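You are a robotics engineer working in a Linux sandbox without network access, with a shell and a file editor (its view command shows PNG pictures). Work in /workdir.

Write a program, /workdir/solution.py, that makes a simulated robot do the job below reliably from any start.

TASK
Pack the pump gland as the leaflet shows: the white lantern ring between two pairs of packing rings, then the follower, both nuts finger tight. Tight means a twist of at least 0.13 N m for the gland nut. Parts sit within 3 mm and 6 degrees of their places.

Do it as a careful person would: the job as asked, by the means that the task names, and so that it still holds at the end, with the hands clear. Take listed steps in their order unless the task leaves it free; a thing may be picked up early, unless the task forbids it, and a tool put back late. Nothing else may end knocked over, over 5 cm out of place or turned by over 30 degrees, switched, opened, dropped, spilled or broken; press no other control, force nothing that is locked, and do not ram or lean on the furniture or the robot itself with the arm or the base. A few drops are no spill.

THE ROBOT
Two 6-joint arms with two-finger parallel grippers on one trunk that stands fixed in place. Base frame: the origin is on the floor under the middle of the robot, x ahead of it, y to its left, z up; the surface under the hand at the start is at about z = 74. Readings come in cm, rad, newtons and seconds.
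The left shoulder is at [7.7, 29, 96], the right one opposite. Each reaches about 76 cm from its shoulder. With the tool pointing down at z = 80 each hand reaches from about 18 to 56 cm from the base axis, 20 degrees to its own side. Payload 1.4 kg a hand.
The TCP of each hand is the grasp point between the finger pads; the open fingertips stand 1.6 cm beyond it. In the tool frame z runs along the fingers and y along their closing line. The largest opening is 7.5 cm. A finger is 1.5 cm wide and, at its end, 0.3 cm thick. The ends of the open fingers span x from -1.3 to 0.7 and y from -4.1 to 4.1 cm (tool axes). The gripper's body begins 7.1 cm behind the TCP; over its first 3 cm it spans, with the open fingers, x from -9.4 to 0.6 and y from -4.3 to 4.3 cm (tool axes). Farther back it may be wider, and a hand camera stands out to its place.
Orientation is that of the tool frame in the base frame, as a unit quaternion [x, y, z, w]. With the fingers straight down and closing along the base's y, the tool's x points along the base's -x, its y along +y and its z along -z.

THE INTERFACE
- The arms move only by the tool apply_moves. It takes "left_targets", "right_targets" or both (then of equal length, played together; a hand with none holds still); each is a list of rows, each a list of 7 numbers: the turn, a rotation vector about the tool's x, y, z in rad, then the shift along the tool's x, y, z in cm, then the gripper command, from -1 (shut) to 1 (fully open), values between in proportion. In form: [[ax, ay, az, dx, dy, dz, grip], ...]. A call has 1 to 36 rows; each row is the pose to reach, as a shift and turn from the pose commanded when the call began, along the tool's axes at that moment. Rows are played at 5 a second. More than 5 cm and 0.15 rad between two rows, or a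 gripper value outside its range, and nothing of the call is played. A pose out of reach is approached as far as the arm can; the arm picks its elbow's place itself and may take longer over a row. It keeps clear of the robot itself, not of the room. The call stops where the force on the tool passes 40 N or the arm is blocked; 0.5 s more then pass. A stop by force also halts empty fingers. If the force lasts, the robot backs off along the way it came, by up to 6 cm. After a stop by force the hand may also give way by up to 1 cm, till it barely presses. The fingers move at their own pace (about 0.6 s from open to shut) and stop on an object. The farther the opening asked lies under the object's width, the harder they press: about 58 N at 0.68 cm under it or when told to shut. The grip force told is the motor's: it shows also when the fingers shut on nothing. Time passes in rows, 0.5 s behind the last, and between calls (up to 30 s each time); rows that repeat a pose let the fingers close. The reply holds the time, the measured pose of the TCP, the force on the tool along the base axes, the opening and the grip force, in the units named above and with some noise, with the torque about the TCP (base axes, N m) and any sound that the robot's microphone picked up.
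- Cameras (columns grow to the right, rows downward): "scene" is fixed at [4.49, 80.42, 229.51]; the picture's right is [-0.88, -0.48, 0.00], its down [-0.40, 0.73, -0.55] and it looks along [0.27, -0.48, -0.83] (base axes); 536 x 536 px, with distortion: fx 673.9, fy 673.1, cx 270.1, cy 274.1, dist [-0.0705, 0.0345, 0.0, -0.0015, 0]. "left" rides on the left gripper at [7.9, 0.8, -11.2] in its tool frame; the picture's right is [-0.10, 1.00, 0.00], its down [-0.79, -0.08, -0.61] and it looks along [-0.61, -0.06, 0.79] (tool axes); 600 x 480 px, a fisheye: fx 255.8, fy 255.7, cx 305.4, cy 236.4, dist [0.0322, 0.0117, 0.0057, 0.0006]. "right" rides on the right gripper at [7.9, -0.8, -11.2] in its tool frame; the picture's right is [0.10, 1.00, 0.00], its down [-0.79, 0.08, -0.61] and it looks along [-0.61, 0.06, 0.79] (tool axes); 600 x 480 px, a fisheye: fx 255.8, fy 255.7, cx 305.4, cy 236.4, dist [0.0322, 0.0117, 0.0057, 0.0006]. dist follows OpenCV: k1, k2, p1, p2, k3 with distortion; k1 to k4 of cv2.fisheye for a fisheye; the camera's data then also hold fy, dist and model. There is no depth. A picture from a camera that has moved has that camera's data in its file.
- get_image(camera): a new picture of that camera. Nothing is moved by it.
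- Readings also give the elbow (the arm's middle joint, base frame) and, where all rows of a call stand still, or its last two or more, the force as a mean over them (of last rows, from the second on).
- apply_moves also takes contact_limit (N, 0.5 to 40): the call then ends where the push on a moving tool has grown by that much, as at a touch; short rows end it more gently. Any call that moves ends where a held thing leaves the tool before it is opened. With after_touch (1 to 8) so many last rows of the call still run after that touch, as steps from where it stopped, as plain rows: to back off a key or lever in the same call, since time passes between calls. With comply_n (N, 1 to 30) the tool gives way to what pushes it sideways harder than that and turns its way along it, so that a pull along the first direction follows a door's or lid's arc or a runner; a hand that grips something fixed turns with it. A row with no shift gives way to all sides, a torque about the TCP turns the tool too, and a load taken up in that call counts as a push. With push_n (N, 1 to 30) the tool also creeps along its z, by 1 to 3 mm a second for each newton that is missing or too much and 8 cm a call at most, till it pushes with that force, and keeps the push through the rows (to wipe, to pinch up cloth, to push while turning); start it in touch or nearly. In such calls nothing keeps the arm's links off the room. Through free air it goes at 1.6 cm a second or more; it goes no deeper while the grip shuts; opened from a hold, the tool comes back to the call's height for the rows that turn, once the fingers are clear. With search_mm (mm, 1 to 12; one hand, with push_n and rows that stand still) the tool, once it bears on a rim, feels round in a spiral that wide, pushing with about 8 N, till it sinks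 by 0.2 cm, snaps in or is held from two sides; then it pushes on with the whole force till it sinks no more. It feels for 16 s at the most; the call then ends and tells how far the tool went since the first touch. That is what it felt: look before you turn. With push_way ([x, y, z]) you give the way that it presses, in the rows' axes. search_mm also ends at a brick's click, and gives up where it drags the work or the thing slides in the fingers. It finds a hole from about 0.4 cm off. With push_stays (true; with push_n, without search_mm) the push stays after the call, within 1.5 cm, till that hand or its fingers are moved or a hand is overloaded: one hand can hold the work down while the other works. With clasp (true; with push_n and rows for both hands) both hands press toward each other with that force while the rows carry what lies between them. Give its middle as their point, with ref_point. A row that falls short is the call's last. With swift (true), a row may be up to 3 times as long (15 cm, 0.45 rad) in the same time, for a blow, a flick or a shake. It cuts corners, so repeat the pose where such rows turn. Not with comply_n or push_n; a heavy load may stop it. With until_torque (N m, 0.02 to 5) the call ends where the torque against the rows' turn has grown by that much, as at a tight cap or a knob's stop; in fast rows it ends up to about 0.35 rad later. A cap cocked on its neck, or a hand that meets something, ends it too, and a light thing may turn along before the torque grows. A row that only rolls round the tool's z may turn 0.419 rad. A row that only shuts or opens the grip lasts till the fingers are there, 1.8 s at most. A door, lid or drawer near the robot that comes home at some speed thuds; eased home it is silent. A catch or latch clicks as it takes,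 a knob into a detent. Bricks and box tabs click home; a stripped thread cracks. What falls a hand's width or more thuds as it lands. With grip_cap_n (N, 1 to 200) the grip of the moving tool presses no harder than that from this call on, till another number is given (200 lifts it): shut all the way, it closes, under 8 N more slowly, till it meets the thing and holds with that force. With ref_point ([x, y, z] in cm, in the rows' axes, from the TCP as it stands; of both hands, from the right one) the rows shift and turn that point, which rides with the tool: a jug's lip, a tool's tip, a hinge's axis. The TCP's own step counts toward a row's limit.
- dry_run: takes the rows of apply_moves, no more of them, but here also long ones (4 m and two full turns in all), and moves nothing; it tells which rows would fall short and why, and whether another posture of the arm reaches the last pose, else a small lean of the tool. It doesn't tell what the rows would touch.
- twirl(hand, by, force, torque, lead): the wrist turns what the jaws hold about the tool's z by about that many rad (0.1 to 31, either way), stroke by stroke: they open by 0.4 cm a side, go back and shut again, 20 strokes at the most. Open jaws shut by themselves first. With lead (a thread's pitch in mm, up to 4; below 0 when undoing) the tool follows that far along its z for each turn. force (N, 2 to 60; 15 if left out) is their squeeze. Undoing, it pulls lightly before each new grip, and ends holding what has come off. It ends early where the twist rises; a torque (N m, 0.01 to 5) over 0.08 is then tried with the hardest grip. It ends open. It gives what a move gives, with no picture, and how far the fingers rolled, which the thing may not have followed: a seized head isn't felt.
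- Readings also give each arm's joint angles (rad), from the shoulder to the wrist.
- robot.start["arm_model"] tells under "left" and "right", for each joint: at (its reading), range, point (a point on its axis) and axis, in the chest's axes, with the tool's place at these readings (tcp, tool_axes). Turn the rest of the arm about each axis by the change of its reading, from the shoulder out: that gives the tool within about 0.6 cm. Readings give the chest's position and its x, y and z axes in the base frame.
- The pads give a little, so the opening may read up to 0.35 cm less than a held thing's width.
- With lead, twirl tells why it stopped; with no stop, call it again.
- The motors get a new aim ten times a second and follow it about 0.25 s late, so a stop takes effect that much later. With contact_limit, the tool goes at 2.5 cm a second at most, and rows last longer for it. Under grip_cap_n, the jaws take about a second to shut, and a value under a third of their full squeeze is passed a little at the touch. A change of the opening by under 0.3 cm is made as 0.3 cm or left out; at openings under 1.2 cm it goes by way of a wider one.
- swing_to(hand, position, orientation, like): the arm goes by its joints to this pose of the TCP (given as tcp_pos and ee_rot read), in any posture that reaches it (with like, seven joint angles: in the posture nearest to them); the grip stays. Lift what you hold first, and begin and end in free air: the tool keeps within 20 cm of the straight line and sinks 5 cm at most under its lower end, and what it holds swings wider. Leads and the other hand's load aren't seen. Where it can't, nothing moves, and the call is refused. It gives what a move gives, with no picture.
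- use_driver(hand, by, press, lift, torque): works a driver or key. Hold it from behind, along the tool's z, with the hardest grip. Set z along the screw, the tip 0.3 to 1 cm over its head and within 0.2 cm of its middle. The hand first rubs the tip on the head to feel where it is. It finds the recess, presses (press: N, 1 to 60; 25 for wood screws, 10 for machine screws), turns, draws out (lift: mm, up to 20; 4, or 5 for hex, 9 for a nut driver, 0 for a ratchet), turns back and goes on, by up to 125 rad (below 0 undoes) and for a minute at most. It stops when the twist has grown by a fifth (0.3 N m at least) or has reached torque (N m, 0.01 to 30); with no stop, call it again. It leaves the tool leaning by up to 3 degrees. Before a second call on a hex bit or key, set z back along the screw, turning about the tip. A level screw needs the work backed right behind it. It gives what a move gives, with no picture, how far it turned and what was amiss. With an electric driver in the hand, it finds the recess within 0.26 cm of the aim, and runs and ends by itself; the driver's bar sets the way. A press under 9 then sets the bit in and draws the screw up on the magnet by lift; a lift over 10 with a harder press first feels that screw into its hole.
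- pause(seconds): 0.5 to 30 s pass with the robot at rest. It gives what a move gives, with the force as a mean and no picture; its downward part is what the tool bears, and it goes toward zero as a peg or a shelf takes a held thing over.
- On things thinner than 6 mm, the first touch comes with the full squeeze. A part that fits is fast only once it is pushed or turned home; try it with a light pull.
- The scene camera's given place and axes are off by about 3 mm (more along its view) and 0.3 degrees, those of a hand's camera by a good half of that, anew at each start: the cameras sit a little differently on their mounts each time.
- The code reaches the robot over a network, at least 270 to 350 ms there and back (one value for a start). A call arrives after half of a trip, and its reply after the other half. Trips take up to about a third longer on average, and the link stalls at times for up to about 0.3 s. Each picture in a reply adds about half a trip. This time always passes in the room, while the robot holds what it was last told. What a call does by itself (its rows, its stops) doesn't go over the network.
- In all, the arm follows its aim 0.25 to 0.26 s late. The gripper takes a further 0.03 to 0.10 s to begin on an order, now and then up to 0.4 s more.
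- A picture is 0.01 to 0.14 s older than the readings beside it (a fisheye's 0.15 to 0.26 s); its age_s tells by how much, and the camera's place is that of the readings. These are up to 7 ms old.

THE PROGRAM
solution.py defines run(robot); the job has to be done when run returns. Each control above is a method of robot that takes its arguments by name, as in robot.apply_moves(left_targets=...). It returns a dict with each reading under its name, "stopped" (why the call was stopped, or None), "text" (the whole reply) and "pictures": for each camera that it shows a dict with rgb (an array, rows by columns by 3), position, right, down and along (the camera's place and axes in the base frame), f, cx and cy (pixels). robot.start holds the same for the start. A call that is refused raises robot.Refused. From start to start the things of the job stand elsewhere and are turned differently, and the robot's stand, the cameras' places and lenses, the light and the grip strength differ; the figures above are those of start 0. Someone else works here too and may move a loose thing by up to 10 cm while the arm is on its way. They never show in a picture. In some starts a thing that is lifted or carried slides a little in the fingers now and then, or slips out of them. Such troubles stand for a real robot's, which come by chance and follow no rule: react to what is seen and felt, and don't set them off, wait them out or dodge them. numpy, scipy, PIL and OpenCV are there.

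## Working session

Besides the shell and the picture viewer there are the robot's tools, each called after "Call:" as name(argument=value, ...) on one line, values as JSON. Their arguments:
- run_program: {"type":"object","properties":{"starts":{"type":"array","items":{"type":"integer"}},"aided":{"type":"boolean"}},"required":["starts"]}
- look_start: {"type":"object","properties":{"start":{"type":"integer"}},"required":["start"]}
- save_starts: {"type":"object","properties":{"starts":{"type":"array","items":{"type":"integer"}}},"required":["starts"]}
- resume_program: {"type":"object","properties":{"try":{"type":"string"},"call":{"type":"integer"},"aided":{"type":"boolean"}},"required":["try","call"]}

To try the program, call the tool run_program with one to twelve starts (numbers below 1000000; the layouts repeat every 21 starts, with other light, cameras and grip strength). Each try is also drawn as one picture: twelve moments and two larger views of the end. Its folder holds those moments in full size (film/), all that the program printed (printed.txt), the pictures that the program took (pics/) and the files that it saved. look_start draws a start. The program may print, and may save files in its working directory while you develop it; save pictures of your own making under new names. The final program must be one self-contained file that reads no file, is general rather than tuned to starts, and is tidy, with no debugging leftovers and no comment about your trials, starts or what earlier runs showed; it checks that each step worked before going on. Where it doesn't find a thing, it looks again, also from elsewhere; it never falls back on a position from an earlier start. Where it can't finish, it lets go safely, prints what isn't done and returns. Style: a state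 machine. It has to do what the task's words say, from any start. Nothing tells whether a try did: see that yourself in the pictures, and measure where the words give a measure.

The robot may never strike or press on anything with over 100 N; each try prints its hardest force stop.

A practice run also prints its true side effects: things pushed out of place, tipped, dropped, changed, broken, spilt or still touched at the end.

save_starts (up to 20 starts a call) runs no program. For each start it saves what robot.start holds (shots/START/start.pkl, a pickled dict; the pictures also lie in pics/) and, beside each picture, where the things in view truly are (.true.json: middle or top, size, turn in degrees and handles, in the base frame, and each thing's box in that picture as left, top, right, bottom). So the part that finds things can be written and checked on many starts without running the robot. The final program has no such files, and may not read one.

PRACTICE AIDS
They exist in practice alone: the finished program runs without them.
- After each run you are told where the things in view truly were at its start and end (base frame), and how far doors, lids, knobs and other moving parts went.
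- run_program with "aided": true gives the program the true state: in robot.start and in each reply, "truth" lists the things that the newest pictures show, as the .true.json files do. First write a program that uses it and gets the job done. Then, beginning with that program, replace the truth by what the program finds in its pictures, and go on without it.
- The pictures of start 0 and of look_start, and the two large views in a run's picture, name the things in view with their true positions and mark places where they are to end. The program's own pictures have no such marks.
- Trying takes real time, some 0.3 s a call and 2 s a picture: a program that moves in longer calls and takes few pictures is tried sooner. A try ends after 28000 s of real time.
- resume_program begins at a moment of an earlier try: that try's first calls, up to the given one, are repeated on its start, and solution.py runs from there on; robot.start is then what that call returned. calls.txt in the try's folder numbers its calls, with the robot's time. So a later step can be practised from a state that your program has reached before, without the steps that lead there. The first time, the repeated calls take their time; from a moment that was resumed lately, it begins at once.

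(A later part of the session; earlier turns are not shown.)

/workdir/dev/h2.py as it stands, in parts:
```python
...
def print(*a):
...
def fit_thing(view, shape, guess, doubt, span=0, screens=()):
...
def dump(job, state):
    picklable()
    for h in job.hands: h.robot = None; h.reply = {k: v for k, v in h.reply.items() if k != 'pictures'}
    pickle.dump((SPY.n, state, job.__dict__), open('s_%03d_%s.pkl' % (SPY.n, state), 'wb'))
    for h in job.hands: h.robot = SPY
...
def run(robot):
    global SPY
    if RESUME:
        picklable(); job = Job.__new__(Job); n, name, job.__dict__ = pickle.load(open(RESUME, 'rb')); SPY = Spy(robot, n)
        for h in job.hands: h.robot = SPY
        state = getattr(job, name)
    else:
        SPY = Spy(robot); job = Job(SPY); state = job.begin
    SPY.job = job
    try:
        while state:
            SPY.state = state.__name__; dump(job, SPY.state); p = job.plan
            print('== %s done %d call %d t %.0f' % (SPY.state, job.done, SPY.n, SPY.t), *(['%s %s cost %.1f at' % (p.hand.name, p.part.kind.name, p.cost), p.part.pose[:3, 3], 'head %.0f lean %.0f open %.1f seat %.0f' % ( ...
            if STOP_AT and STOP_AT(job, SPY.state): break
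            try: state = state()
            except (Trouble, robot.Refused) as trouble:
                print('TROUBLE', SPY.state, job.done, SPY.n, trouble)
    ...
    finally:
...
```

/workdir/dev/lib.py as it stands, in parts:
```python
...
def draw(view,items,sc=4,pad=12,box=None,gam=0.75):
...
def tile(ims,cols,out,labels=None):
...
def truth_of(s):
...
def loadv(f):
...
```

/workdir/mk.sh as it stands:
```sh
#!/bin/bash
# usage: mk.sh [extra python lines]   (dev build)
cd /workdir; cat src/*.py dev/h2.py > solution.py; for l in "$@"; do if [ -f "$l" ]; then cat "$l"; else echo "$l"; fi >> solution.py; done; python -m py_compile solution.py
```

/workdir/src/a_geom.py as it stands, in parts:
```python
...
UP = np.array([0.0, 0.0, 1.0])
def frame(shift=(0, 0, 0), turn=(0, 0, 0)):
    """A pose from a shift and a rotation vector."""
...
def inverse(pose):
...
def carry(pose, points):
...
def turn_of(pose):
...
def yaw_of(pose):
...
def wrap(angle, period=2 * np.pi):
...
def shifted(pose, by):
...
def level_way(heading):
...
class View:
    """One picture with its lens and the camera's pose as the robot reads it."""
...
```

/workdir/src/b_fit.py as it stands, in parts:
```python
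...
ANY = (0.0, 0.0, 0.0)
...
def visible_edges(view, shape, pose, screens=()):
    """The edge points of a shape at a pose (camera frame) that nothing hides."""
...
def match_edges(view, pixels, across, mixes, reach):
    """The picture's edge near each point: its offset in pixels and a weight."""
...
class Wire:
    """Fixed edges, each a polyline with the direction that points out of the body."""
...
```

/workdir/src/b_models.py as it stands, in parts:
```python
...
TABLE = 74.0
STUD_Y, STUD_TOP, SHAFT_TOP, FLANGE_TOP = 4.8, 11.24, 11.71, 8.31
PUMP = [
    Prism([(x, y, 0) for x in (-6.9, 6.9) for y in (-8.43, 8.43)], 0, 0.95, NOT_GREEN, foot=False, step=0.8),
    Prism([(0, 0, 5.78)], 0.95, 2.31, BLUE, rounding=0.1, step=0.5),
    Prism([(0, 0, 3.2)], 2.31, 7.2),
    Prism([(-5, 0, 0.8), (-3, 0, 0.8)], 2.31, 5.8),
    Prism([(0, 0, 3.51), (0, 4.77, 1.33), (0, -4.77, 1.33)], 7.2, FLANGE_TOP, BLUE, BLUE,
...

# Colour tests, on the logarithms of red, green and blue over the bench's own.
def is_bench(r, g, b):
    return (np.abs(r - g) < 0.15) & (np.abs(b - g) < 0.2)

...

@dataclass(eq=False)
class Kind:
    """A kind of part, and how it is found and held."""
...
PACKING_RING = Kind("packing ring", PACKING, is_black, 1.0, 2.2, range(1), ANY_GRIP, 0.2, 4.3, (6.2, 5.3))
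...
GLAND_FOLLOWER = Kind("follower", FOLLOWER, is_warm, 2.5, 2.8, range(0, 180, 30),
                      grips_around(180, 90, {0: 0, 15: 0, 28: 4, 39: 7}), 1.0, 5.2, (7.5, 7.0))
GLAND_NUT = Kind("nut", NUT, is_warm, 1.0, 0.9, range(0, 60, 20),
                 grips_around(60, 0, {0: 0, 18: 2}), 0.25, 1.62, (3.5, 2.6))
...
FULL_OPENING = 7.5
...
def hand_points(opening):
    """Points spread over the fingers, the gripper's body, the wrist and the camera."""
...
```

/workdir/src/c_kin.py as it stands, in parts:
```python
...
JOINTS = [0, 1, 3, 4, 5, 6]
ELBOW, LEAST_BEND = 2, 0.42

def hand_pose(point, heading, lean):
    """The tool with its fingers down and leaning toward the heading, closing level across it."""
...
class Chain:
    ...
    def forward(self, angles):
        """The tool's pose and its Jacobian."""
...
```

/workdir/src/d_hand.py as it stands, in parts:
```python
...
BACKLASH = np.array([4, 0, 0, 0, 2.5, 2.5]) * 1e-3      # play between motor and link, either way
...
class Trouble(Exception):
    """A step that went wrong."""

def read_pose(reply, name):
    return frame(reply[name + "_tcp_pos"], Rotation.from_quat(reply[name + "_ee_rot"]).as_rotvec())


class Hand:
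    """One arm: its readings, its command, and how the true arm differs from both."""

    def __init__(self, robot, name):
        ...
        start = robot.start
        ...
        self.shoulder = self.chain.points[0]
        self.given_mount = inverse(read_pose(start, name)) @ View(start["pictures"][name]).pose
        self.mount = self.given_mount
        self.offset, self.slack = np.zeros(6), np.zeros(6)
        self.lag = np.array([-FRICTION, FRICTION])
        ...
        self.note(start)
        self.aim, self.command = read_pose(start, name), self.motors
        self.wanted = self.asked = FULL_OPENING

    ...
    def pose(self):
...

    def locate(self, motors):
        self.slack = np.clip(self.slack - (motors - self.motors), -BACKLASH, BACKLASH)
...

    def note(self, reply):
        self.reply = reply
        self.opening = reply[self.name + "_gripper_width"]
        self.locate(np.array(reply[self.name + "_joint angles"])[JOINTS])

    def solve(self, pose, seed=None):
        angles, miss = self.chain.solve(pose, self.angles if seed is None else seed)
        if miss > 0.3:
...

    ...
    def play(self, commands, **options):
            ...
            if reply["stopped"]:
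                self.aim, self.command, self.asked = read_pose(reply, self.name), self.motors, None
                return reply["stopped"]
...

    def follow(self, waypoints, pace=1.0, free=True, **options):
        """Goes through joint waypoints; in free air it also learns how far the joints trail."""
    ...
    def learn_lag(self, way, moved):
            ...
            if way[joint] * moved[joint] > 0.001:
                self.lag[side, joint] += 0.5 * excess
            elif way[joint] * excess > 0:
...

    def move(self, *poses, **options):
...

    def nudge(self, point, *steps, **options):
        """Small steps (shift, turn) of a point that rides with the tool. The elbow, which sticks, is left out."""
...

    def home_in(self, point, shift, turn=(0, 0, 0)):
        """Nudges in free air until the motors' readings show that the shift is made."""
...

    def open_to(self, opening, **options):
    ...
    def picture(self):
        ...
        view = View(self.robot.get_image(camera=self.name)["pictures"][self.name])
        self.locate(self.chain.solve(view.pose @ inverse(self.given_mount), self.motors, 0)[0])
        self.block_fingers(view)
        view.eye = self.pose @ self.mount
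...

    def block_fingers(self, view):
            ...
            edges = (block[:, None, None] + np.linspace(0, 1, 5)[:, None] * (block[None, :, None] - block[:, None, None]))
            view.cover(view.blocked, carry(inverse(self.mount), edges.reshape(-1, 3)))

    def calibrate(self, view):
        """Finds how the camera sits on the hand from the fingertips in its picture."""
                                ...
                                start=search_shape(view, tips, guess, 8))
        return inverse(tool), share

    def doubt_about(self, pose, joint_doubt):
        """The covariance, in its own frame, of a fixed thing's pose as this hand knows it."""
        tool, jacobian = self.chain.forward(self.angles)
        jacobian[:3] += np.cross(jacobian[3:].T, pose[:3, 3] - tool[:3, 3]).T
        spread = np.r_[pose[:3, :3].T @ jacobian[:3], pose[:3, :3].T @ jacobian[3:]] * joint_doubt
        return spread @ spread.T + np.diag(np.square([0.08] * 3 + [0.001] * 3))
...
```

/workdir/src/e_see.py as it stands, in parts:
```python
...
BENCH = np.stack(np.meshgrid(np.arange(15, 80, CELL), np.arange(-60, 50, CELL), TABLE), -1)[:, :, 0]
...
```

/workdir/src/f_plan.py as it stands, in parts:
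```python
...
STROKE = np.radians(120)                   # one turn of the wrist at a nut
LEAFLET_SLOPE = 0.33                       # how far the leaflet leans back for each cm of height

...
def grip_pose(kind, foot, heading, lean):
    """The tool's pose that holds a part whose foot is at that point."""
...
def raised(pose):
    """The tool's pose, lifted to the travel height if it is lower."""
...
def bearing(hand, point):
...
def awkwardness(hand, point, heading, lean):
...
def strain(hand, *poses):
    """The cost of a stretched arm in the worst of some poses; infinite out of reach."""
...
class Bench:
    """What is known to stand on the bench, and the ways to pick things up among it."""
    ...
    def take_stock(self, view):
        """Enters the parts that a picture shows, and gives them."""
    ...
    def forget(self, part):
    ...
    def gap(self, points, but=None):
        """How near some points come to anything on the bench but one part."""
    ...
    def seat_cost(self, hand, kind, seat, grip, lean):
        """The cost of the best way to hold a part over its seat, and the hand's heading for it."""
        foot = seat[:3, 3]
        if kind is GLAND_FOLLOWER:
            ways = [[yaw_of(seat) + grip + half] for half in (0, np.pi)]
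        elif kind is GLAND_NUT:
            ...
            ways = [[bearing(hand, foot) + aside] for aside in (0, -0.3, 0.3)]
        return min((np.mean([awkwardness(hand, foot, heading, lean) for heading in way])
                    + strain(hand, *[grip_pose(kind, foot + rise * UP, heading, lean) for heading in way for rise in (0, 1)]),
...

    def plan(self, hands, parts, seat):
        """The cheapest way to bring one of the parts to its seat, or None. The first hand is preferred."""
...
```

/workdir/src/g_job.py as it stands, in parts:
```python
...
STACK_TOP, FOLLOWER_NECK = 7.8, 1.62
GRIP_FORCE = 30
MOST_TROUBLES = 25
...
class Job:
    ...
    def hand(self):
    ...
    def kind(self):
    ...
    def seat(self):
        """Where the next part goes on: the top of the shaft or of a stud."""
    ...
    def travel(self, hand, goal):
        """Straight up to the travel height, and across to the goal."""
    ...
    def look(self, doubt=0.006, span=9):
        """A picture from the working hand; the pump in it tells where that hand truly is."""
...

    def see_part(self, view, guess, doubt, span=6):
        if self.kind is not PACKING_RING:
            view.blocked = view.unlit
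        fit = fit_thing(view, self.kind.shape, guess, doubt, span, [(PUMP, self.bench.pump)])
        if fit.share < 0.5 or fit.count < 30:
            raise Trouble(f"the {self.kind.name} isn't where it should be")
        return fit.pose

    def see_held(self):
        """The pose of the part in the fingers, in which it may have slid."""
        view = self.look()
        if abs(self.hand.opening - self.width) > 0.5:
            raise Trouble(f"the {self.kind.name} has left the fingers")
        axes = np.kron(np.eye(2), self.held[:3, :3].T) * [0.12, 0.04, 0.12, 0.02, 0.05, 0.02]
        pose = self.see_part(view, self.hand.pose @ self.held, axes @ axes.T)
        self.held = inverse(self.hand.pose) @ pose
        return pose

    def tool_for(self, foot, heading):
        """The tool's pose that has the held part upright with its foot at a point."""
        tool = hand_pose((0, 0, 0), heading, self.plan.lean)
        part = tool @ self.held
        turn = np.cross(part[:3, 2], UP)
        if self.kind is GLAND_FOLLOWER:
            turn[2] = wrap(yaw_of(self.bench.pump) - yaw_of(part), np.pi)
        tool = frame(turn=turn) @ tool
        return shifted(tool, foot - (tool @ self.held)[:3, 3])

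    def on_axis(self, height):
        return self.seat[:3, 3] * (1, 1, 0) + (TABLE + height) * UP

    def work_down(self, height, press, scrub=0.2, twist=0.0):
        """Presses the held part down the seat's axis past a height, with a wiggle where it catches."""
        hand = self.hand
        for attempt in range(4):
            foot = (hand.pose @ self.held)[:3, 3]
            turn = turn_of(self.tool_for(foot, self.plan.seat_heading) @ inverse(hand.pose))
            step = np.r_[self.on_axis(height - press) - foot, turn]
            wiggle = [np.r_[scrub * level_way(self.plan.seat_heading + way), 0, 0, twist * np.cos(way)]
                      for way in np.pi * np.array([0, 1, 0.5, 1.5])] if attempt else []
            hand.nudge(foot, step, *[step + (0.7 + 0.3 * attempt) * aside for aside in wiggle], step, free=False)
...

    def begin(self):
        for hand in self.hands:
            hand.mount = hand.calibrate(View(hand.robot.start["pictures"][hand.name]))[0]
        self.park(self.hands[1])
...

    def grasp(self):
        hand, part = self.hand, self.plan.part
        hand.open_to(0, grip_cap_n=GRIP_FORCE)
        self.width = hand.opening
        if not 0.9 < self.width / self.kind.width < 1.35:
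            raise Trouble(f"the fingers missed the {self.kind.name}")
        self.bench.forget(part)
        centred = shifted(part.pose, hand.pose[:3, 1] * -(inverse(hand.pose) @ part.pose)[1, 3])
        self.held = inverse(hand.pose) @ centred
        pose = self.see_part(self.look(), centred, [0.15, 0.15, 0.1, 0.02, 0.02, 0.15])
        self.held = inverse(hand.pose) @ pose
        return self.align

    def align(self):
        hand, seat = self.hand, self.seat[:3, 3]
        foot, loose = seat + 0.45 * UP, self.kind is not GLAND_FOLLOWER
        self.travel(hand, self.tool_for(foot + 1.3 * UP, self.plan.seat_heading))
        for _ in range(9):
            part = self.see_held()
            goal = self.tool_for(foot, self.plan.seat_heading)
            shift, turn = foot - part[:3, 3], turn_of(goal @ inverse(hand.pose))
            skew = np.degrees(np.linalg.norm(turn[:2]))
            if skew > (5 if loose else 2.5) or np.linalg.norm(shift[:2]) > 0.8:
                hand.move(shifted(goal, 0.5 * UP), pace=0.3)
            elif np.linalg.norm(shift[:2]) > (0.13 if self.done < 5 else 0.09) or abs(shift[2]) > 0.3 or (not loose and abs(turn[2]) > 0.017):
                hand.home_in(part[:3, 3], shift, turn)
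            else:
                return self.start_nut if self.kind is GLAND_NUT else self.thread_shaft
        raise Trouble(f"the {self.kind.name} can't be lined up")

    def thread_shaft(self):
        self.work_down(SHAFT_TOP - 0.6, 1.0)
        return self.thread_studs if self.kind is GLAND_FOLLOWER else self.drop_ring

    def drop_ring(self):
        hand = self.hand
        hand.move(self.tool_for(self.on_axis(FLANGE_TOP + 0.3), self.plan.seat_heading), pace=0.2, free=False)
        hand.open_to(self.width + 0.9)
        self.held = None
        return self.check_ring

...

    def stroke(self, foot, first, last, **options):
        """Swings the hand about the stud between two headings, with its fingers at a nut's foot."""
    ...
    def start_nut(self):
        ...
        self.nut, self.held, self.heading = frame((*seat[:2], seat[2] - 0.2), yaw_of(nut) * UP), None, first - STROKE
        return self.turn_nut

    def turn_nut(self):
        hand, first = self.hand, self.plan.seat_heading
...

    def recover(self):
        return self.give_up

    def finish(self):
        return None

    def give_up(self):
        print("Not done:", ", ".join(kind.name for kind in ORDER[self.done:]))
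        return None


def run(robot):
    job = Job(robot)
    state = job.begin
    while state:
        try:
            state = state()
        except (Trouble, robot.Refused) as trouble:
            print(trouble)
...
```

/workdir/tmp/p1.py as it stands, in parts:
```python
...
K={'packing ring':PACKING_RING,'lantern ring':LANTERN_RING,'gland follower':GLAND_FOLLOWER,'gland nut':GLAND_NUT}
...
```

```bash
cd /workdir && ls runs/013_start3/o_*check_ring* runs/013_start19/o_*check_ring* | tr '\n' ' '; cat dev/mont.py; python dev/mont.py tmp/m.jpg 3 0.8 0,0,780,660 $(ls runs/013_start3/o_*check_ring*) runs/013_start3/o_163_grasp.jpg
```

```text
runs/013_start19/o_033_check_ring.jpg runs/013_start19/o_059_check_ring.jpg runs/013_start19/o_085_check_ring.jpg runs/013_start19/o_112_check_ring.jpg runs/013_start19/o_139_check_ring.jpg runs/013_start3/o_032_check_ring.jpg runs/013_start3/o_059_check_ring.jpg runs/013_start3/o_091_check_ring.jpg runs/013_start3/o_125_check_ring.jpg runs/013_start3/o_153_check_ring.jpg import sys,cv2,numpy as np
out=sys.argv[1];cols=int(sys.argv[2]);sc=float(sys.argv[3]);crop=sys.argv[4];fs=sys.argv[5:]
ims=[]
for f in fs:
    im=cv2.imread(f)
    if crop!='-':
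        a,b,c,d=map(int,crop.split(','));im=im[b:d,a:c]
    im=cv2.resize(im,None,fx=sc,fy=sc,interpolation=cv2.INTER_CUBIC if sc>1 else cv2.INTER_AREA)
    if ims and im.shape!=ims[0].shape: im=cv2.resize(im,ims[0].shape[1::-1])
    cv2.putText(im,f.split('/')[-1][:-4],(5,18),0,.6,(0,255,255),1);ims.append(im)
while len(ims)%cols: ims.append(np.zeros_like(ims[0]))
cv2.imwrite(out,np.vstack([np.hstack(ims[i:i+cols]) for i in range(0,len(ims),cols)]))
```

View /workdir/tmp/m.jpg

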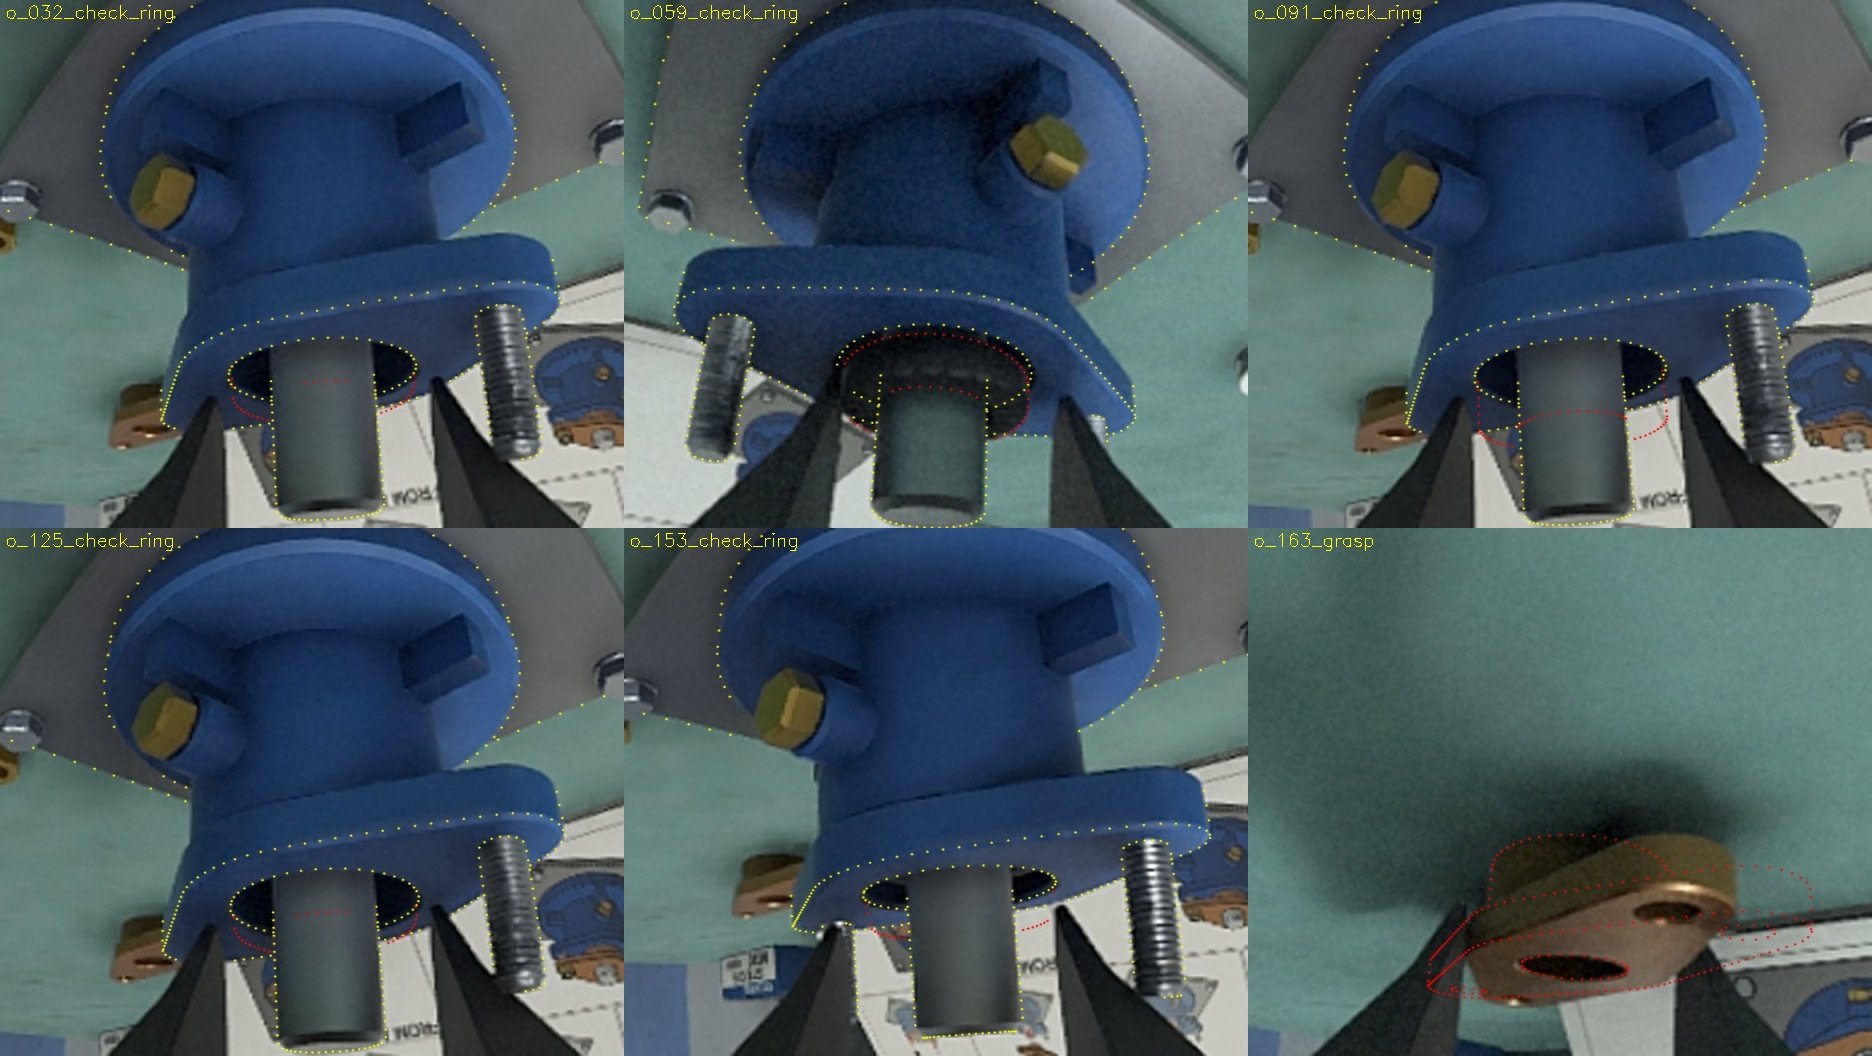

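```bash
cd /workdir && python - <<'E'
p='src/d_hand.py';s=open(p).read()
a=s.index("    def locate(");b=s.index("    def solve(")
s=s[:a]+'''    def note(self, reply):
        self.opening = reply[self.name + "_gripper_width"]
        motors = np.array(reply[self.name + "_joint angles"])[JOINTS]
        self.slack = np.clip(self.slack - (motors - self.motors), -BACKLASH, BACKLASH)
        self.motors = motors

'''+s[b:]
s=s.replace("        self.locate(self.chain.solve(view.pose @ inverse(self.given_mount), self.motors, 0)[0])\n","")
s=s.replace("""        self.given_mount = inverse(read_pose(start, name)) @ View(start["pictures"][name]).pose
        self.mount = self.given_mount
""","""        self.mount = inverse(self.chain.tool) @ View(start["pictures"][name]).pose
""")
s=s.replace("self.aim, self.command = read_pose(start, name), self.motors","self.aim, self.command = self.chain.tool, self.motors")
s=s.replace("self.aim, self.command, self.asked = read_pose(reply, self.name), self.motors, None","self.aim, self.command, self.asked = self.chain.forward(self.motors)[0], self.motors, None")
a=s.index("def read_pose(");b=s.index("class Hand:")
s=s[:a]+s[b:]
s=s.replace("inverse(self.given_mount)","inverse(self.mount)")
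s=s.replace("""        return inverse(tool), share
""","""        if share > 0.5:
            self.mount = inverse(tool)
""")
s=s.replace("self.lag[side, joint] += 0.5 * excess","self.lag[side, joint] += 0.7 * excess")
a=s.index("    def nudge(");b=s.index("    def home_in(")
s=s[:a]+'''    def slopes(self, point):
        """The Jacobian of a point that rides with the tool."""
        tool, jacobian = self.chain.forward(self.angles)
        jacobian[:3] += np.cross(jacobian[3:].T, point - tool[:3, 3]).T
        return jacobian

    def dip(self, point, depth):
        """Lowers a point with the shoulder alone, which strays least."""
        step = np.eye(6)[SHOULDER] * -depth / self.slopes(point)[2, SHOULDER]
        self.follow([self.angles + step], pace=0.1, free=False)

    def dip_end(self, point, height):
        """Where a dip brings the point at that height."""
        way = self.slopes(point)[:3, SHOULDER]
        return point + way * (height - point[2]) / way[2]

    def nudge(self, point, *steps, **options):
        """Small steps (shift, turn) of a point that rides with the tool. The elbow, which sticks, is left out."""
        weights = np.array([30, 30, 10, 15, 15, 60])
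        system = np.r_[self.slopes(point) * weights[:, None], np.diag([30, 15, 1e5, 5, 5, 5])]
        goals = [np.r_[weights * np.r_[step, np.zeros(6 - len(step))], np.zeros(6)] for step in steps]
        self.follow([self.angles + np.linalg.lstsq(system, goal, rcond=None)[0] for goal in goals], pace=0.12, **options)

'''+s[b:]
s=s.replace("""        tool, jacobian = self.chain.forward(self.angles)
        jacobian[:3] += np.cross(jacobian[3:].T, pose[:3, 3] - tool[:3, 3]).T
        spread""","""        jacobian = self.slopes(pose[:3, 3])
        spread""")
open(p,'w').write(s)

p='src/c_kin.py';s=open(p).read()
s=s.replace("ELBOW, LEAST_BEND = 2, 0.42","SHOULDER, ELBOW, LEAST_BEND = 1, 2, 0.42")
open(p,'w').write(s)

p='src/b_models.py';s=open(p).read()
s=s.replace('''

# Colour tests''','''
# The shaft's foot and the bore's far rim, seen along x. A ring that hangs in the mouth hides them.
FREE_BORE = [Wire([line for side in (-1, 1) for line in (
    ([(-0.1, 1.255 * side, 8.2), (-0.1, 1.255 * side, 9.1)], (0, side, 0)),
    ([(2.29 * np.cos(a), 2.29 * np.sin(a) * side, 8.29) for a in (0.75, 0.9, 1.05, 1.2)], (1, side, 0)))], ANY, 0.08)]


# Colour tests''')
s=s.replace("{0: 0, 15: 0, 28: 4, 39: 7}","{0: 0, 15: 0, 28: 1.5, 39: 3}")
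s=s.replace('''@dataclass(eq=False)
class Part:''','''def turn_in_grip(kind, grip):
    """How far a part turns as the fingers shut on it: the follower, till its straight sides lie flat."""
    off = wrap(grip - np.pi / 2, np.pi)
    return off - np.clip(off, -0.29, 0.29) if kind is GLAND_FOLLOWER else 0.0


@dataclass(eq=False)
class Part:''')
open(p,'w').write(s)

p='src/f_plan.py';s=open(p).read()
s=s.replace("ways = [[yaw_of(seat) + grip + half] for half in (0, np.pi)]","ways = [[yaw_of(seat) + grip - turn_in_grip(kind, grip) + half] for half in (0, np.pi)]")
open(p,'w').write(s)

p='src/g_job.py';s=open(p).read()
s=s.replace("hand.mount = hand.calibrate(View(hand.robot.start[\"pictures\"][hand.name]))[0]","hand.calibrate(View(hand.robot.start[\"pictures\"][hand.name]))")
open(p,'w').write(s)
p='dev/h2.py';s=open(p).read()
s=s.replace("for h in job.hands: h.robot = None; h.reply = {k: v for k, v in h.reply.items() if k != 'pictures'}","for h in job.hands: h.robot = None")
open(p,'w').write(s)
E
cat > tmp/b1.py <<'E'
exec(open('/workdir/dev/lib.py').read())
for f in sorted(glob.glob('runs/013_*/v_*.pkl')):
    v=loadv(f)
    if v.d['state']!='check_ring': continue
    pump=v.d['extra']['pump'];way=pump[:3,3]-v.eye[:3,3]
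    F=fit_thing(v,FREE_BORE,frame(pump[:3,3],np.arctan2(way[1],way[0])*UP),[.03]*3+[.002]*3)
    print(f[5:],round(F.share,2),F.count)
E
python tmp/b1.py
cat > tmp/p2.py <<'E'
exec(open('/workdir/tmp/p1.py').read().split("for s in range")[0])
for s in range(20):
    b=Bench();b.pump=frame((54,-20 if s==19 else -10,74))
    b.parts=[Part(K[t['name']],frame((*t['centre'][:2],74),np.radians(t['yaw']-90*('foll' in t['name']))*UP)) for t in truth_of(s) if t['name'] in K and 'gland' in t['name']]
    k=GLAND_FOLLOWER;seat=b.pump@frame((0,0,11.7));f=[q for q in b.parts if q.kind is k]
    p=b.plan([Rh,L],f,seat)
    if not p: print(s,'NONE',f[0].pose[:2,3],np.degrees(wrap(yaw_of(f[0].pose),np.pi)).round());continue
    e=lambda foot,h:p.hand.chain.solve(grip_pose(k,foot,h,p.lean))[0][2]
    print(s,f[0].pose[:2,3],np.degrees(wrap(yaw_of(f[0].pose),np.pi)).round(),'%s%.1f h%.0f l%.0f seat %.0f e %.2f %.2f'%(p.hand.name[0],p.cost,np.degrees(p.heading),np.degrees(p.lean),np.degrees(wrap(p.seat_heading)),e(p.part.pose[:3,3],p.heading),e(seat[:3,3]+UP,p.seat_heading)))
E
python tmp/p2.py
```

```text
013_start19/v_033.pkl 0.98 46
013_start19/v_059.pkl 0.83 46
013_start19/v_085.pkl 0.48 46
013_start19/v_112.pkl 0.72 46
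013_start19/v_139.pkl 0.91 46
013_start3/v_032.pkl 0.46 46
013_start3/v_059.pkl 0.13 45
013_start3/v_091.pkl 0.46 46
013_start3/v_125.pkl 0.46 46
013_start3/v_153.pkl 0.98 46
013_start6/v_032.pkl 0.48 46
0 [ 57.9 -23.3] 9.0 r10.2 h71 l35 seat 73 e 1.16 1.13
1 [ 58.  -32.4] -26.0 r8.1 h49 l35 seat 75 e 1.35 1.11
2 [ 60.2 -34.1] 49.0 r8.6 h-56 l35 seat 75 e 1.17 1.11
3 [ 64.2 -34.6] 7.0 r17.5 h58 l49 seat 73 e 0.75 1.43
4 [ 60.4 -25. ] -9.0 r9.6 h66 l42 seat 75 e 1.11 1.26
5 [ 56.7 -26. ] 48.0 r8.9 h-42 l35 seat 90 e 1.49 0.82
6 [ 65.8 -26.2] 10.0 r17.5 h61 l49 seat 73 e 0.76 1.43
7 [ 55.7 -33.2] -13.0 r8.1 h62 l35 seat 75 e 1.32 1.11
8 [ 55.2 -26.3] 3.0 r8.5 h78 l35 seat 75 e 1.24 1.11
9 [ 55.8 -21.9] -18.0 r9.2 h57 l42 seat 75 e 1.62 1.26
10 [ 59.4 -30.5] 29.0 r13.2 h-61 l28 seat 90 e 0.99 0.66
11 [ 58.7 -26.2] -13.0 r8.5 h62 l35 seat 75 e 1.20 1.11
12 [ 64.1 -35.4] 1.0 r15.3 h52 l49 seat 73 e 0.95 1.43
13 [ 59.7 -36.3] 43.0 r8.8 h-62 l35 seat 75 e 1.14 1.11
14 [ 57.4 -34.1] -2.0 r10.0 h60 l35 seat 73 e 1.21 1.13
15 [ 63.3 -23. ] 9.0 r13.8 h60 l49 seat 73 e 1.13 1.43
16 [ 61.6 -36.8] 47.0 r9.2 h-58 l42 seat 75 e 1.18 1.26
17 [ 57.7 -38.8] 19.0 r9.5 h-71 l42 seat 90 e 1.27 0.94
18 [ 62.6 -29. ] 9.0 r14.1 h60 l49 seat 73 e 1.08 1.43
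19 [ 58.9 -41.3] 9.0 r12.7 h-53 l28 seat -73 e 1.13 0.73
```

```bash
cd /workdir && cat > tmp/b2.py <<'E'
exec(open('/workdir/dev/lib.py').read())
ims=[]
for f in ['runs/013_start19/v_085.pkl','runs/013_start3/v_032.pkl','runs/013_start3/v_059.pkl','runs/013_start19/v_112.pkl']:
    v=loadv(f)
    pump=v.d['extra']['pump'];way=pump[:3,3]-v.eye[:3,3]
    P=inverse(v.eye)@frame(pump[:3,3],np.arctan2(way[1],way[0])*UP)
    pts,px,ac,mx=visible_edges(v,FREE_BORE,P);o,w=match_edges(v,px,ac,mx,3)
    print(f[5:]);print(o.round(1)[::2]);print(w.round(1)[::2])
    ims.append(draw(v,[(FREE_BORE,P)],6,15))
tile(ims,2,'tmp/m.jpg')
E
python tmp/b2.py
```

```text
013_start19/v_085.pkl
[ 0.2  0.2  0.3  0.5  0.4  0.3 -1.7 -1.7 -1.6 -1.6 -1.7 -1.5 -0.1 -0.4 -0.2 -0.1 -0.2  1.7  1.9  1.8  1.9  1.9  2.1]
[1.  1.  1.  1.  1.  0.8 0.8 0.8 0.8 0.8 0.8 0.7 1.  1.  1.  1.  1.  1.  1.  1.  1.  1.  1. ]
013_start3/v_032.pkl
[-0.2 -0.4 -0.1 -0.4 -0.5 -0.7  1.6 -1.5 -1.5 -1.5 -1.6 -1.6  0.  -0.1 -0.   0.   0.3  1.6  1.7  1.9  1.8  1.8  1.9]
[1.  1.  1.  1.  0.8 0.  0.5 0.7 1.  0.9 1.  1.  1.  1.  1.  1.  1.  1.  1.  1.  1.  1.  1. ]
013_start3/v_059.pkl
[-1.3  1.6 -1.4  0.6 -1.7 -0.7  1.2  1.6 -0.   0.7 -2.6  1.   1.6  0.9  0.7 -2.1 -0.4  0.1  0.5  0.8 -1.   0.2 -1.2]
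[0.  0.  0.  0.  0.  0.  0.  0.2 0.2 0.1 0.  0.2 0.3 0.  0.  0.  0.6 0.  0.2 0.2 0.  0.  0.1]
013_start19/v_112.pkl
[ 0.2  0.2  0.5  0.5  0.4  0.4 -1.5 -1.5 -1.5 -1.6 -1.6 -1.6  0.  -0.1 -0.2 -0.  -0.2  1.7  1.8  1.7  1.9  1.9  1.9]
[1.  1.  1.  1.  1.  0.7 0.7 1.  1.  1.  1.  1.  1.  1.  1.  1.  1.  1.  1.  1.  1.  1.  1. ]
```

View /workdir/tmp/m.jpg

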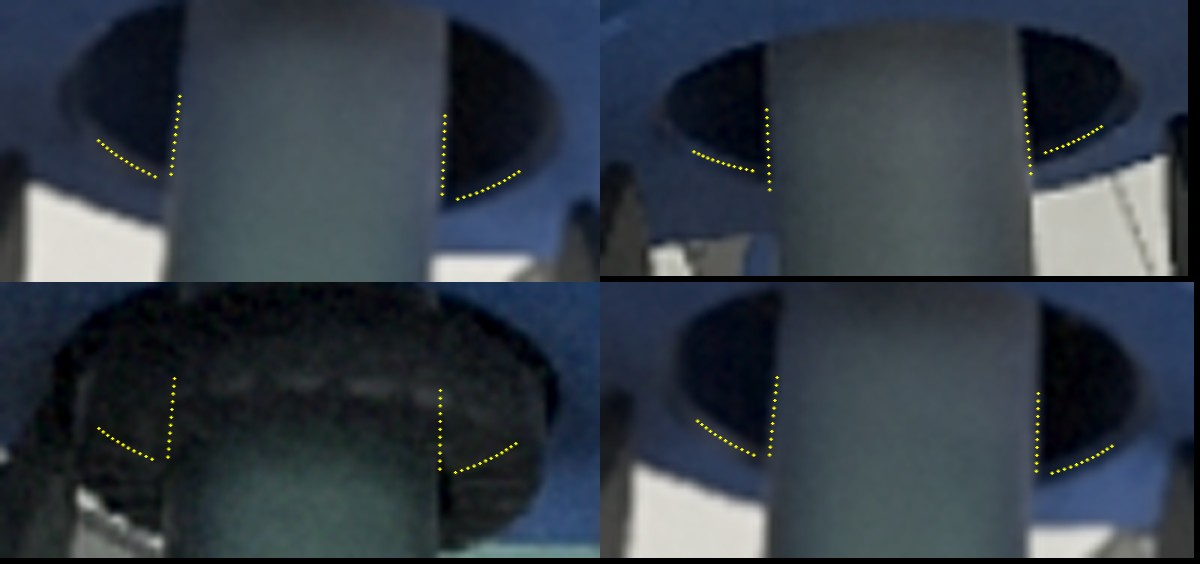

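```bash
cd /workdir && python - <<'E'
p='src/b_models.py';s=open(p).read()
a=s.index("# The shaft's foot and");b=s.index("\n\n# Colour tests")
s=s[:a]+'''# The shaft's sides at the mouth of the bore, seen along x. A ring that hangs there hides them.
FREE_SHAFT = [Wire([([(-0.1, 1.255 * side, 8.0), (-0.1, 1.255 * side, 8.9)], (0, side, 0)) for side in (-1, 1)], ANY, 0.06)]
'''+s[b:]
open(p,'w').write(s)

p='src/f_plan.py';s=open(p).read()
s=s.replace("LEAFLET_SLOPE = 0.33 ","RELAY_COST = 8                             # of setting a part down to take it anew\nLEAFLET_SLOPE = 0.33 ")
s=s.replace('''        """The cost of the best way to hold a part over its seat, and the hand's heading for it."""''','''        """The cost of the best way to hold a part over its seat, and the hand's heading: None for a relay."""''')
a=s.index("        return min((np.mean([awk");b=s.index("    def plan(")
s=s[:a]+'''        cost, heading = min(
            (np.mean([awkwardness(hand, foot, heading, lean) for heading in way])
             + strain(hand, *[grip_pose(kind, foot + rise * UP, heading, lean) for heading in way for rise in (0, 1)]), way[0])
            for way in ways)
        return (cost, heading) if cost < RELAY_COST else (RELAY_COST, None)

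    def free_spots(self):
        """Places on the bench, those first that both hands reach best."""
        handy = self.pump[:3, 3] - (16, 0, 0)
        return sorted(BENCH[::10, 75:175:10].reshape(-1, 3), key=lambda spot: np.linalg.norm((spot - handy) * (2, 1, 0)))

'''+s[b:]
open(p,'w').write(s)

p='src/g_job.py';s=open(p).read()
a=s.index("    def see_part(");b=s.index("    def begin(")
s=s[:a]+'''    def see_part(self, view, guess, doubt, span=6):
        """The pose of the part in work, near a guess; it looks wider if it isn't right there."""
        if self.kind is not PACKING_RING:
            view.blocked = view.unlit
        screens = [(PUMP, self.bench.pump)]
        fit = fit_thing(view, self.kind.shape, guess, doubt, span, screens)
        if fit.share < 0.62:
            wider = fit_thing(view, self.kind.shape, guess, doubt * 9 if np.ndim(doubt) == 2 else np.multiply(doubt, 3), 17, screens)
            fit = wider if wider.share > fit.share + 0.1 else fit
        if fit.share < 0.5 or fit.count < 30:
            raise Trouble(f"the {self.kind.name} isn't where it should be")
        return fit.pose

    @property
    def holding(self):
        return self.held is not None and self.hand.opening > 0.8 * self.kind.width

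    def see_held(self):
        """The pose of the part in the fingers, in which it may have slid."""
        if not self.holding:
            raise Trouble(f"the {self.kind.name} has left the fingers")
        view = self.look()
        axes = np.kron(np.eye(2), self.held[:3, :3].T) * [0.12, 0.04, 0.12, 0.02, 0.05, 0.02]
        pose = self.see_part(view, self.hand.pose @ self.held, axes @ axes.T)
        self.held = inverse(self.hand.pose) @ pose
        return pose

    def tool_for(self, foot, heading=None):
        """The tool's pose that has the held part upright with its foot at a point; with no heading, over its seat."""
        tool = hand_pose((0, 0, 0), self.plan.seat_heading if heading is None else heading, self.plan.lean)
        part = tool @ self.held
        turn = np.cross(part[:3, 2], UP)
        if self.kind is GLAND_FOLLOWER and heading is None:
            turn[2] = wrap(yaw_of(self.bench.pump) - yaw_of(part), np.pi)
        tool = frame(turn=turn) @ tool
        return shifted(tool, foot - (tool @ self.held)[:3, 3])

    def on_axis(self, height):
        """The point at a height over the bench on the shaft's or the stud's axis."""
        return self.seat[:3, 3] * (1, 1, 0) + (TABLE + height) * UP

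    def lower_to(self, height):
        self.hand.move(self.tool_for(self.on_axis(height)), pace=0.2, free=False)

    def let_go(self):
        self.hand.open_to(min(FULL_OPENING, self.hand.opening + 1.5))
        self.held = None

    def next_part(self):
        self.done += 1
        self.lookouts = self.setbacks = 0
        return self.choose

    # States.

'''+s[b:]
a=s.index("    def grasp(");b=s.index("    def stroke(")
s=s[:a]+'''    def grasp(self):
        hand, part = self.hand, self.plan.part
        self.bench.forget(part)
        turn = turn_in_grip(self.kind, self.plan.heading - yaw_of(part.pose))
        hand.open_to(0, grip_cap_n=GRIP_FORCE)
        if not 0.9 < hand.opening / self.kind.width < 1.25:
            raise Trouble(f"the fingers missed the {self.kind.name}")
        self.held = inverse(hand.pose) @ part.pose @ frame(turn=turn * UP)
        self.held[1, 3] = 0
        pose = self.see_part(self.look(), hand.pose @ self.held, [0.15, 0.15, 0.1, 0.02, 0.02, 0.15])
        self.held = inverse(hand.pose) @ pose
        return self.set_down if self.plan.seat_heading is None else self.align

    def set_down(self):
        hand = self.hand
        for spot in self.bench.free_spots():
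            tool = self.tool_for(spot, bearing(hand, spot))
            room = np.vstack([carry(tool, hand_points(FULL_OPENING))]
                             + [carry(tool @ self.held, prism.corners) for prism in self.kind.shape])
            if self.bench.gap(room) > 1.5 and strain(hand, tool) < 1:
                break
        self.travel(hand, shifted(tool, 4 * UP))
        self.look()
        hand.move(shifted(tool, UP), shifted(tool, -0.3 * UP), pace=0.3, free=False)
        self.bench.parts.append(Part(self.kind, frame(spot, yaw_of(tool @ self.held) * UP)))
        self.let_go()
        return self.choose

    def align(self):
        """Brings the part just over the shaft or stud, where a dip will put it on."""
        hand, top = self.hand, self.seat[:3, 3]
        near, skew_limit = (0.08, 2.5) if self.kind is GLAND_FOLLOWER else (0.08 if self.kind is GLAND_NUT else 0.11, 5)
        self.travel(hand, self.tool_for(top + 2 * UP))
        for _ in range(8):
            foot = self.see_held()[:3, 3]
            goal = self.tool_for(hand.dip_end(top, top[2] + 0.5))
            shift, turn = (goal @ self.held)[:3, 3] - foot, turn_of(goal @ inverse(hand.pose))
            aside = np.linalg.norm(hand.dip_end(foot, top[2]) - top)
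            square = self.kind is not GLAND_FOLLOWER or abs(turn[2]) < 0.03
            if aside < 0.2 and foot[2] < top[2] - 0.1 or aside < near and shift[2] > -0.5 and square:
                return self.start_nut if self.kind is GLAND_NUT else self.thread_shaft
            if np.degrees(np.linalg.norm(turn[:2])) > skew_limit or aside > 0.8:
                hand.move(shifted(goal, 0.5 * UP), pace=0.3)
            else:
                hand.home_in(foot, shift, turn)
        raise Trouble(f"the {self.kind.name} can't be lined up")

    def thread_shaft(self):
        foot = (self.hand.pose @ self.held)[:3, 3]
        self.hand.dip(foot, foot[2] - self.seat[2, 3] + 1.4)
        part = self.see_held()
        if part[2, 3] > self.seat[2, 3] - 0.35 or np.linalg.norm((part - self.seat)[:2, 3]) > 0.25:
            raise Trouble(f"the {self.kind.name} didn't go over the shaft")
        return self.thread_studs if self.kind is GLAND_FOLLOWER else self.drop_ring

    def drop_ring(self):
        self.lower_to(FLANGE_TOP + 0.3)
        if self.see_held()[2, 3] > TABLE + SHAFT_TOP - 1.2:
            raise Trouble(f"the {self.kind.name} sticks on the shaft")
        self.let_go()
        return self.check_ring

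    def check_ring(self):
        view, pump = self.look(), self.bench.pump[:3, 3]
        way = pump - view.eye[:3, 3]
        fit = fit_thing(view, FREE_SHAFT, frame(pump, np.arctan2(way[1], way[0]) * UP), [0.04] * 3 + [0.002] * 3)
        print("      MOUTH %.2f/%d" % (fit.share, fit.count), [(t['name'][0], t['centre'][2]) for t in view.truth if 'ring' in t['name'] and t['centre'][2] > 75])
        if fit.share > 0.55:
            return self.next_part()
        self.setbacks += 1
        return self.tamp_ring if self.setbacks < 6 else self.give_up

    def tamp_ring(self):
        """Presses with both fingertips on a ring that hangs at the bore's mouth, and stirs it."""
        hand, heading = self.hand, self.plan.seat_heading

        def tool(height, aside=(0, 0, 0)):
            return grip_pose(PACKING_RING, self.on_axis(height) + aside, heading, self.plan.lean)

        hand.move(tool(SHAFT_TOP - 0.7), pace=0.3)
        hand.open_to(3.3)
        stir = [tool(FLANGE_TOP - 0.3, 0.25 * level_way(heading + way)) for way in np.pi * np.array([0, 1, 0.5, 1.5])]
        hand.move(tool(FLANGE_TOP - 0.3), *stir, tool(FLANGE_TOP + 1.5), pace=0.2, free=False)
        hand.open_to(5.8)
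        return self.check_ring

    def thread_studs(self):
        hand, touch = self.hand, STUD_TOP - FOLLOWER_NECK
        for twist in (0, 0.04, 0.06, 0.08):
            self.lower_to(touch + 0.5)
            foot = self.see_held()[:3, 3]
            turn = turn_of(self.tool_for(foot) @ inverse(hand.pose))[2]
            down = self.on_axis(touch - 1.2) - foot
            hand.nudge(foot, np.r_[0, 0, 0, 0, 0, turn], *[np.r_[down, 0, 0, turn + side * twist] for side in (0, 1, -1, 0)], free=False)
            if self.see_held()[2, 3] < TABLE + touch - 0.35:
                return self.seat_follower
        raise Trouble("the follower doesn't go over the studs")

    def seat_follower(self):
        hand = self.hand
        for press in (0.8, 1.5, 2.2, 3.0):
            self.lower_to(STACK_TOP - press)
            foot = self.see_held()[:3, 3]
            if foot[2] < TABLE + STACK_TOP + 0.2:
                self.lower_to(foot[2] - TABLE)
                self.let_go()
                return self.next_part()
            hand.nudge(foot, *[(0, 0, -0.5) + 0.3 * level_way(way) for way in np.pi * np.array([0, 1, 0.5, 1.5])], free=False)
        raise Trouble("the follower doesn't go down on the packing")

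'''+s[b:]
s=s.replace('''        foot = (hand.pose @ self.held)[:3, 3]
        press, along = seat - 0.55 * UP - foot, 0.25 * level_way(first)
        hand.nudge(foot, press, press + along, press - along, press, free=False)
''','''        foot = (hand.pose @ self.held)[:3, 3]
        hand.dip(foot, foot[2] - seat[2] + 0.7)
''')
s=s.replace('''        return self.turn_nut

    def turn_nut''','''        return self.turn_nut

    def turn_nut''')
a=s.index("    def recover(");b=s.index("    def finish(")
s=s[:a]+'''    def recover(self):
        hand = self.hand
        self.troubles += 1
        self.setbacks += 1
        if self.troubles > MOST_TROUBLES:
            return self.give_up
        if self.holding:
            return self.align if self.setbacks % 3 else self.set_down
        if self.plan:
            self.bench.forget(self.plan.part)
        self.held, hand.wanted = None, max(hand.opening, self.kind.openings[1])
        self.travel(hand, raised(hand.pose))
        if self.bench.pump is None:
            return self.locate_pump
        self.bench.take_stock(self.look(0.012, 14))
        return self.choose

'''+s[b:]
open(p,'w').write(s)
p='dev/h2.py';s=open(p).read()
s=s.replace("np.degrees(p.seat_heading))]","np.degrees(p.seat_heading or np.nan))]")
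open(p,'w').write(s)
E
./mk.sh "MOST_TROUBLES=4"
```

```text
(no output)
```

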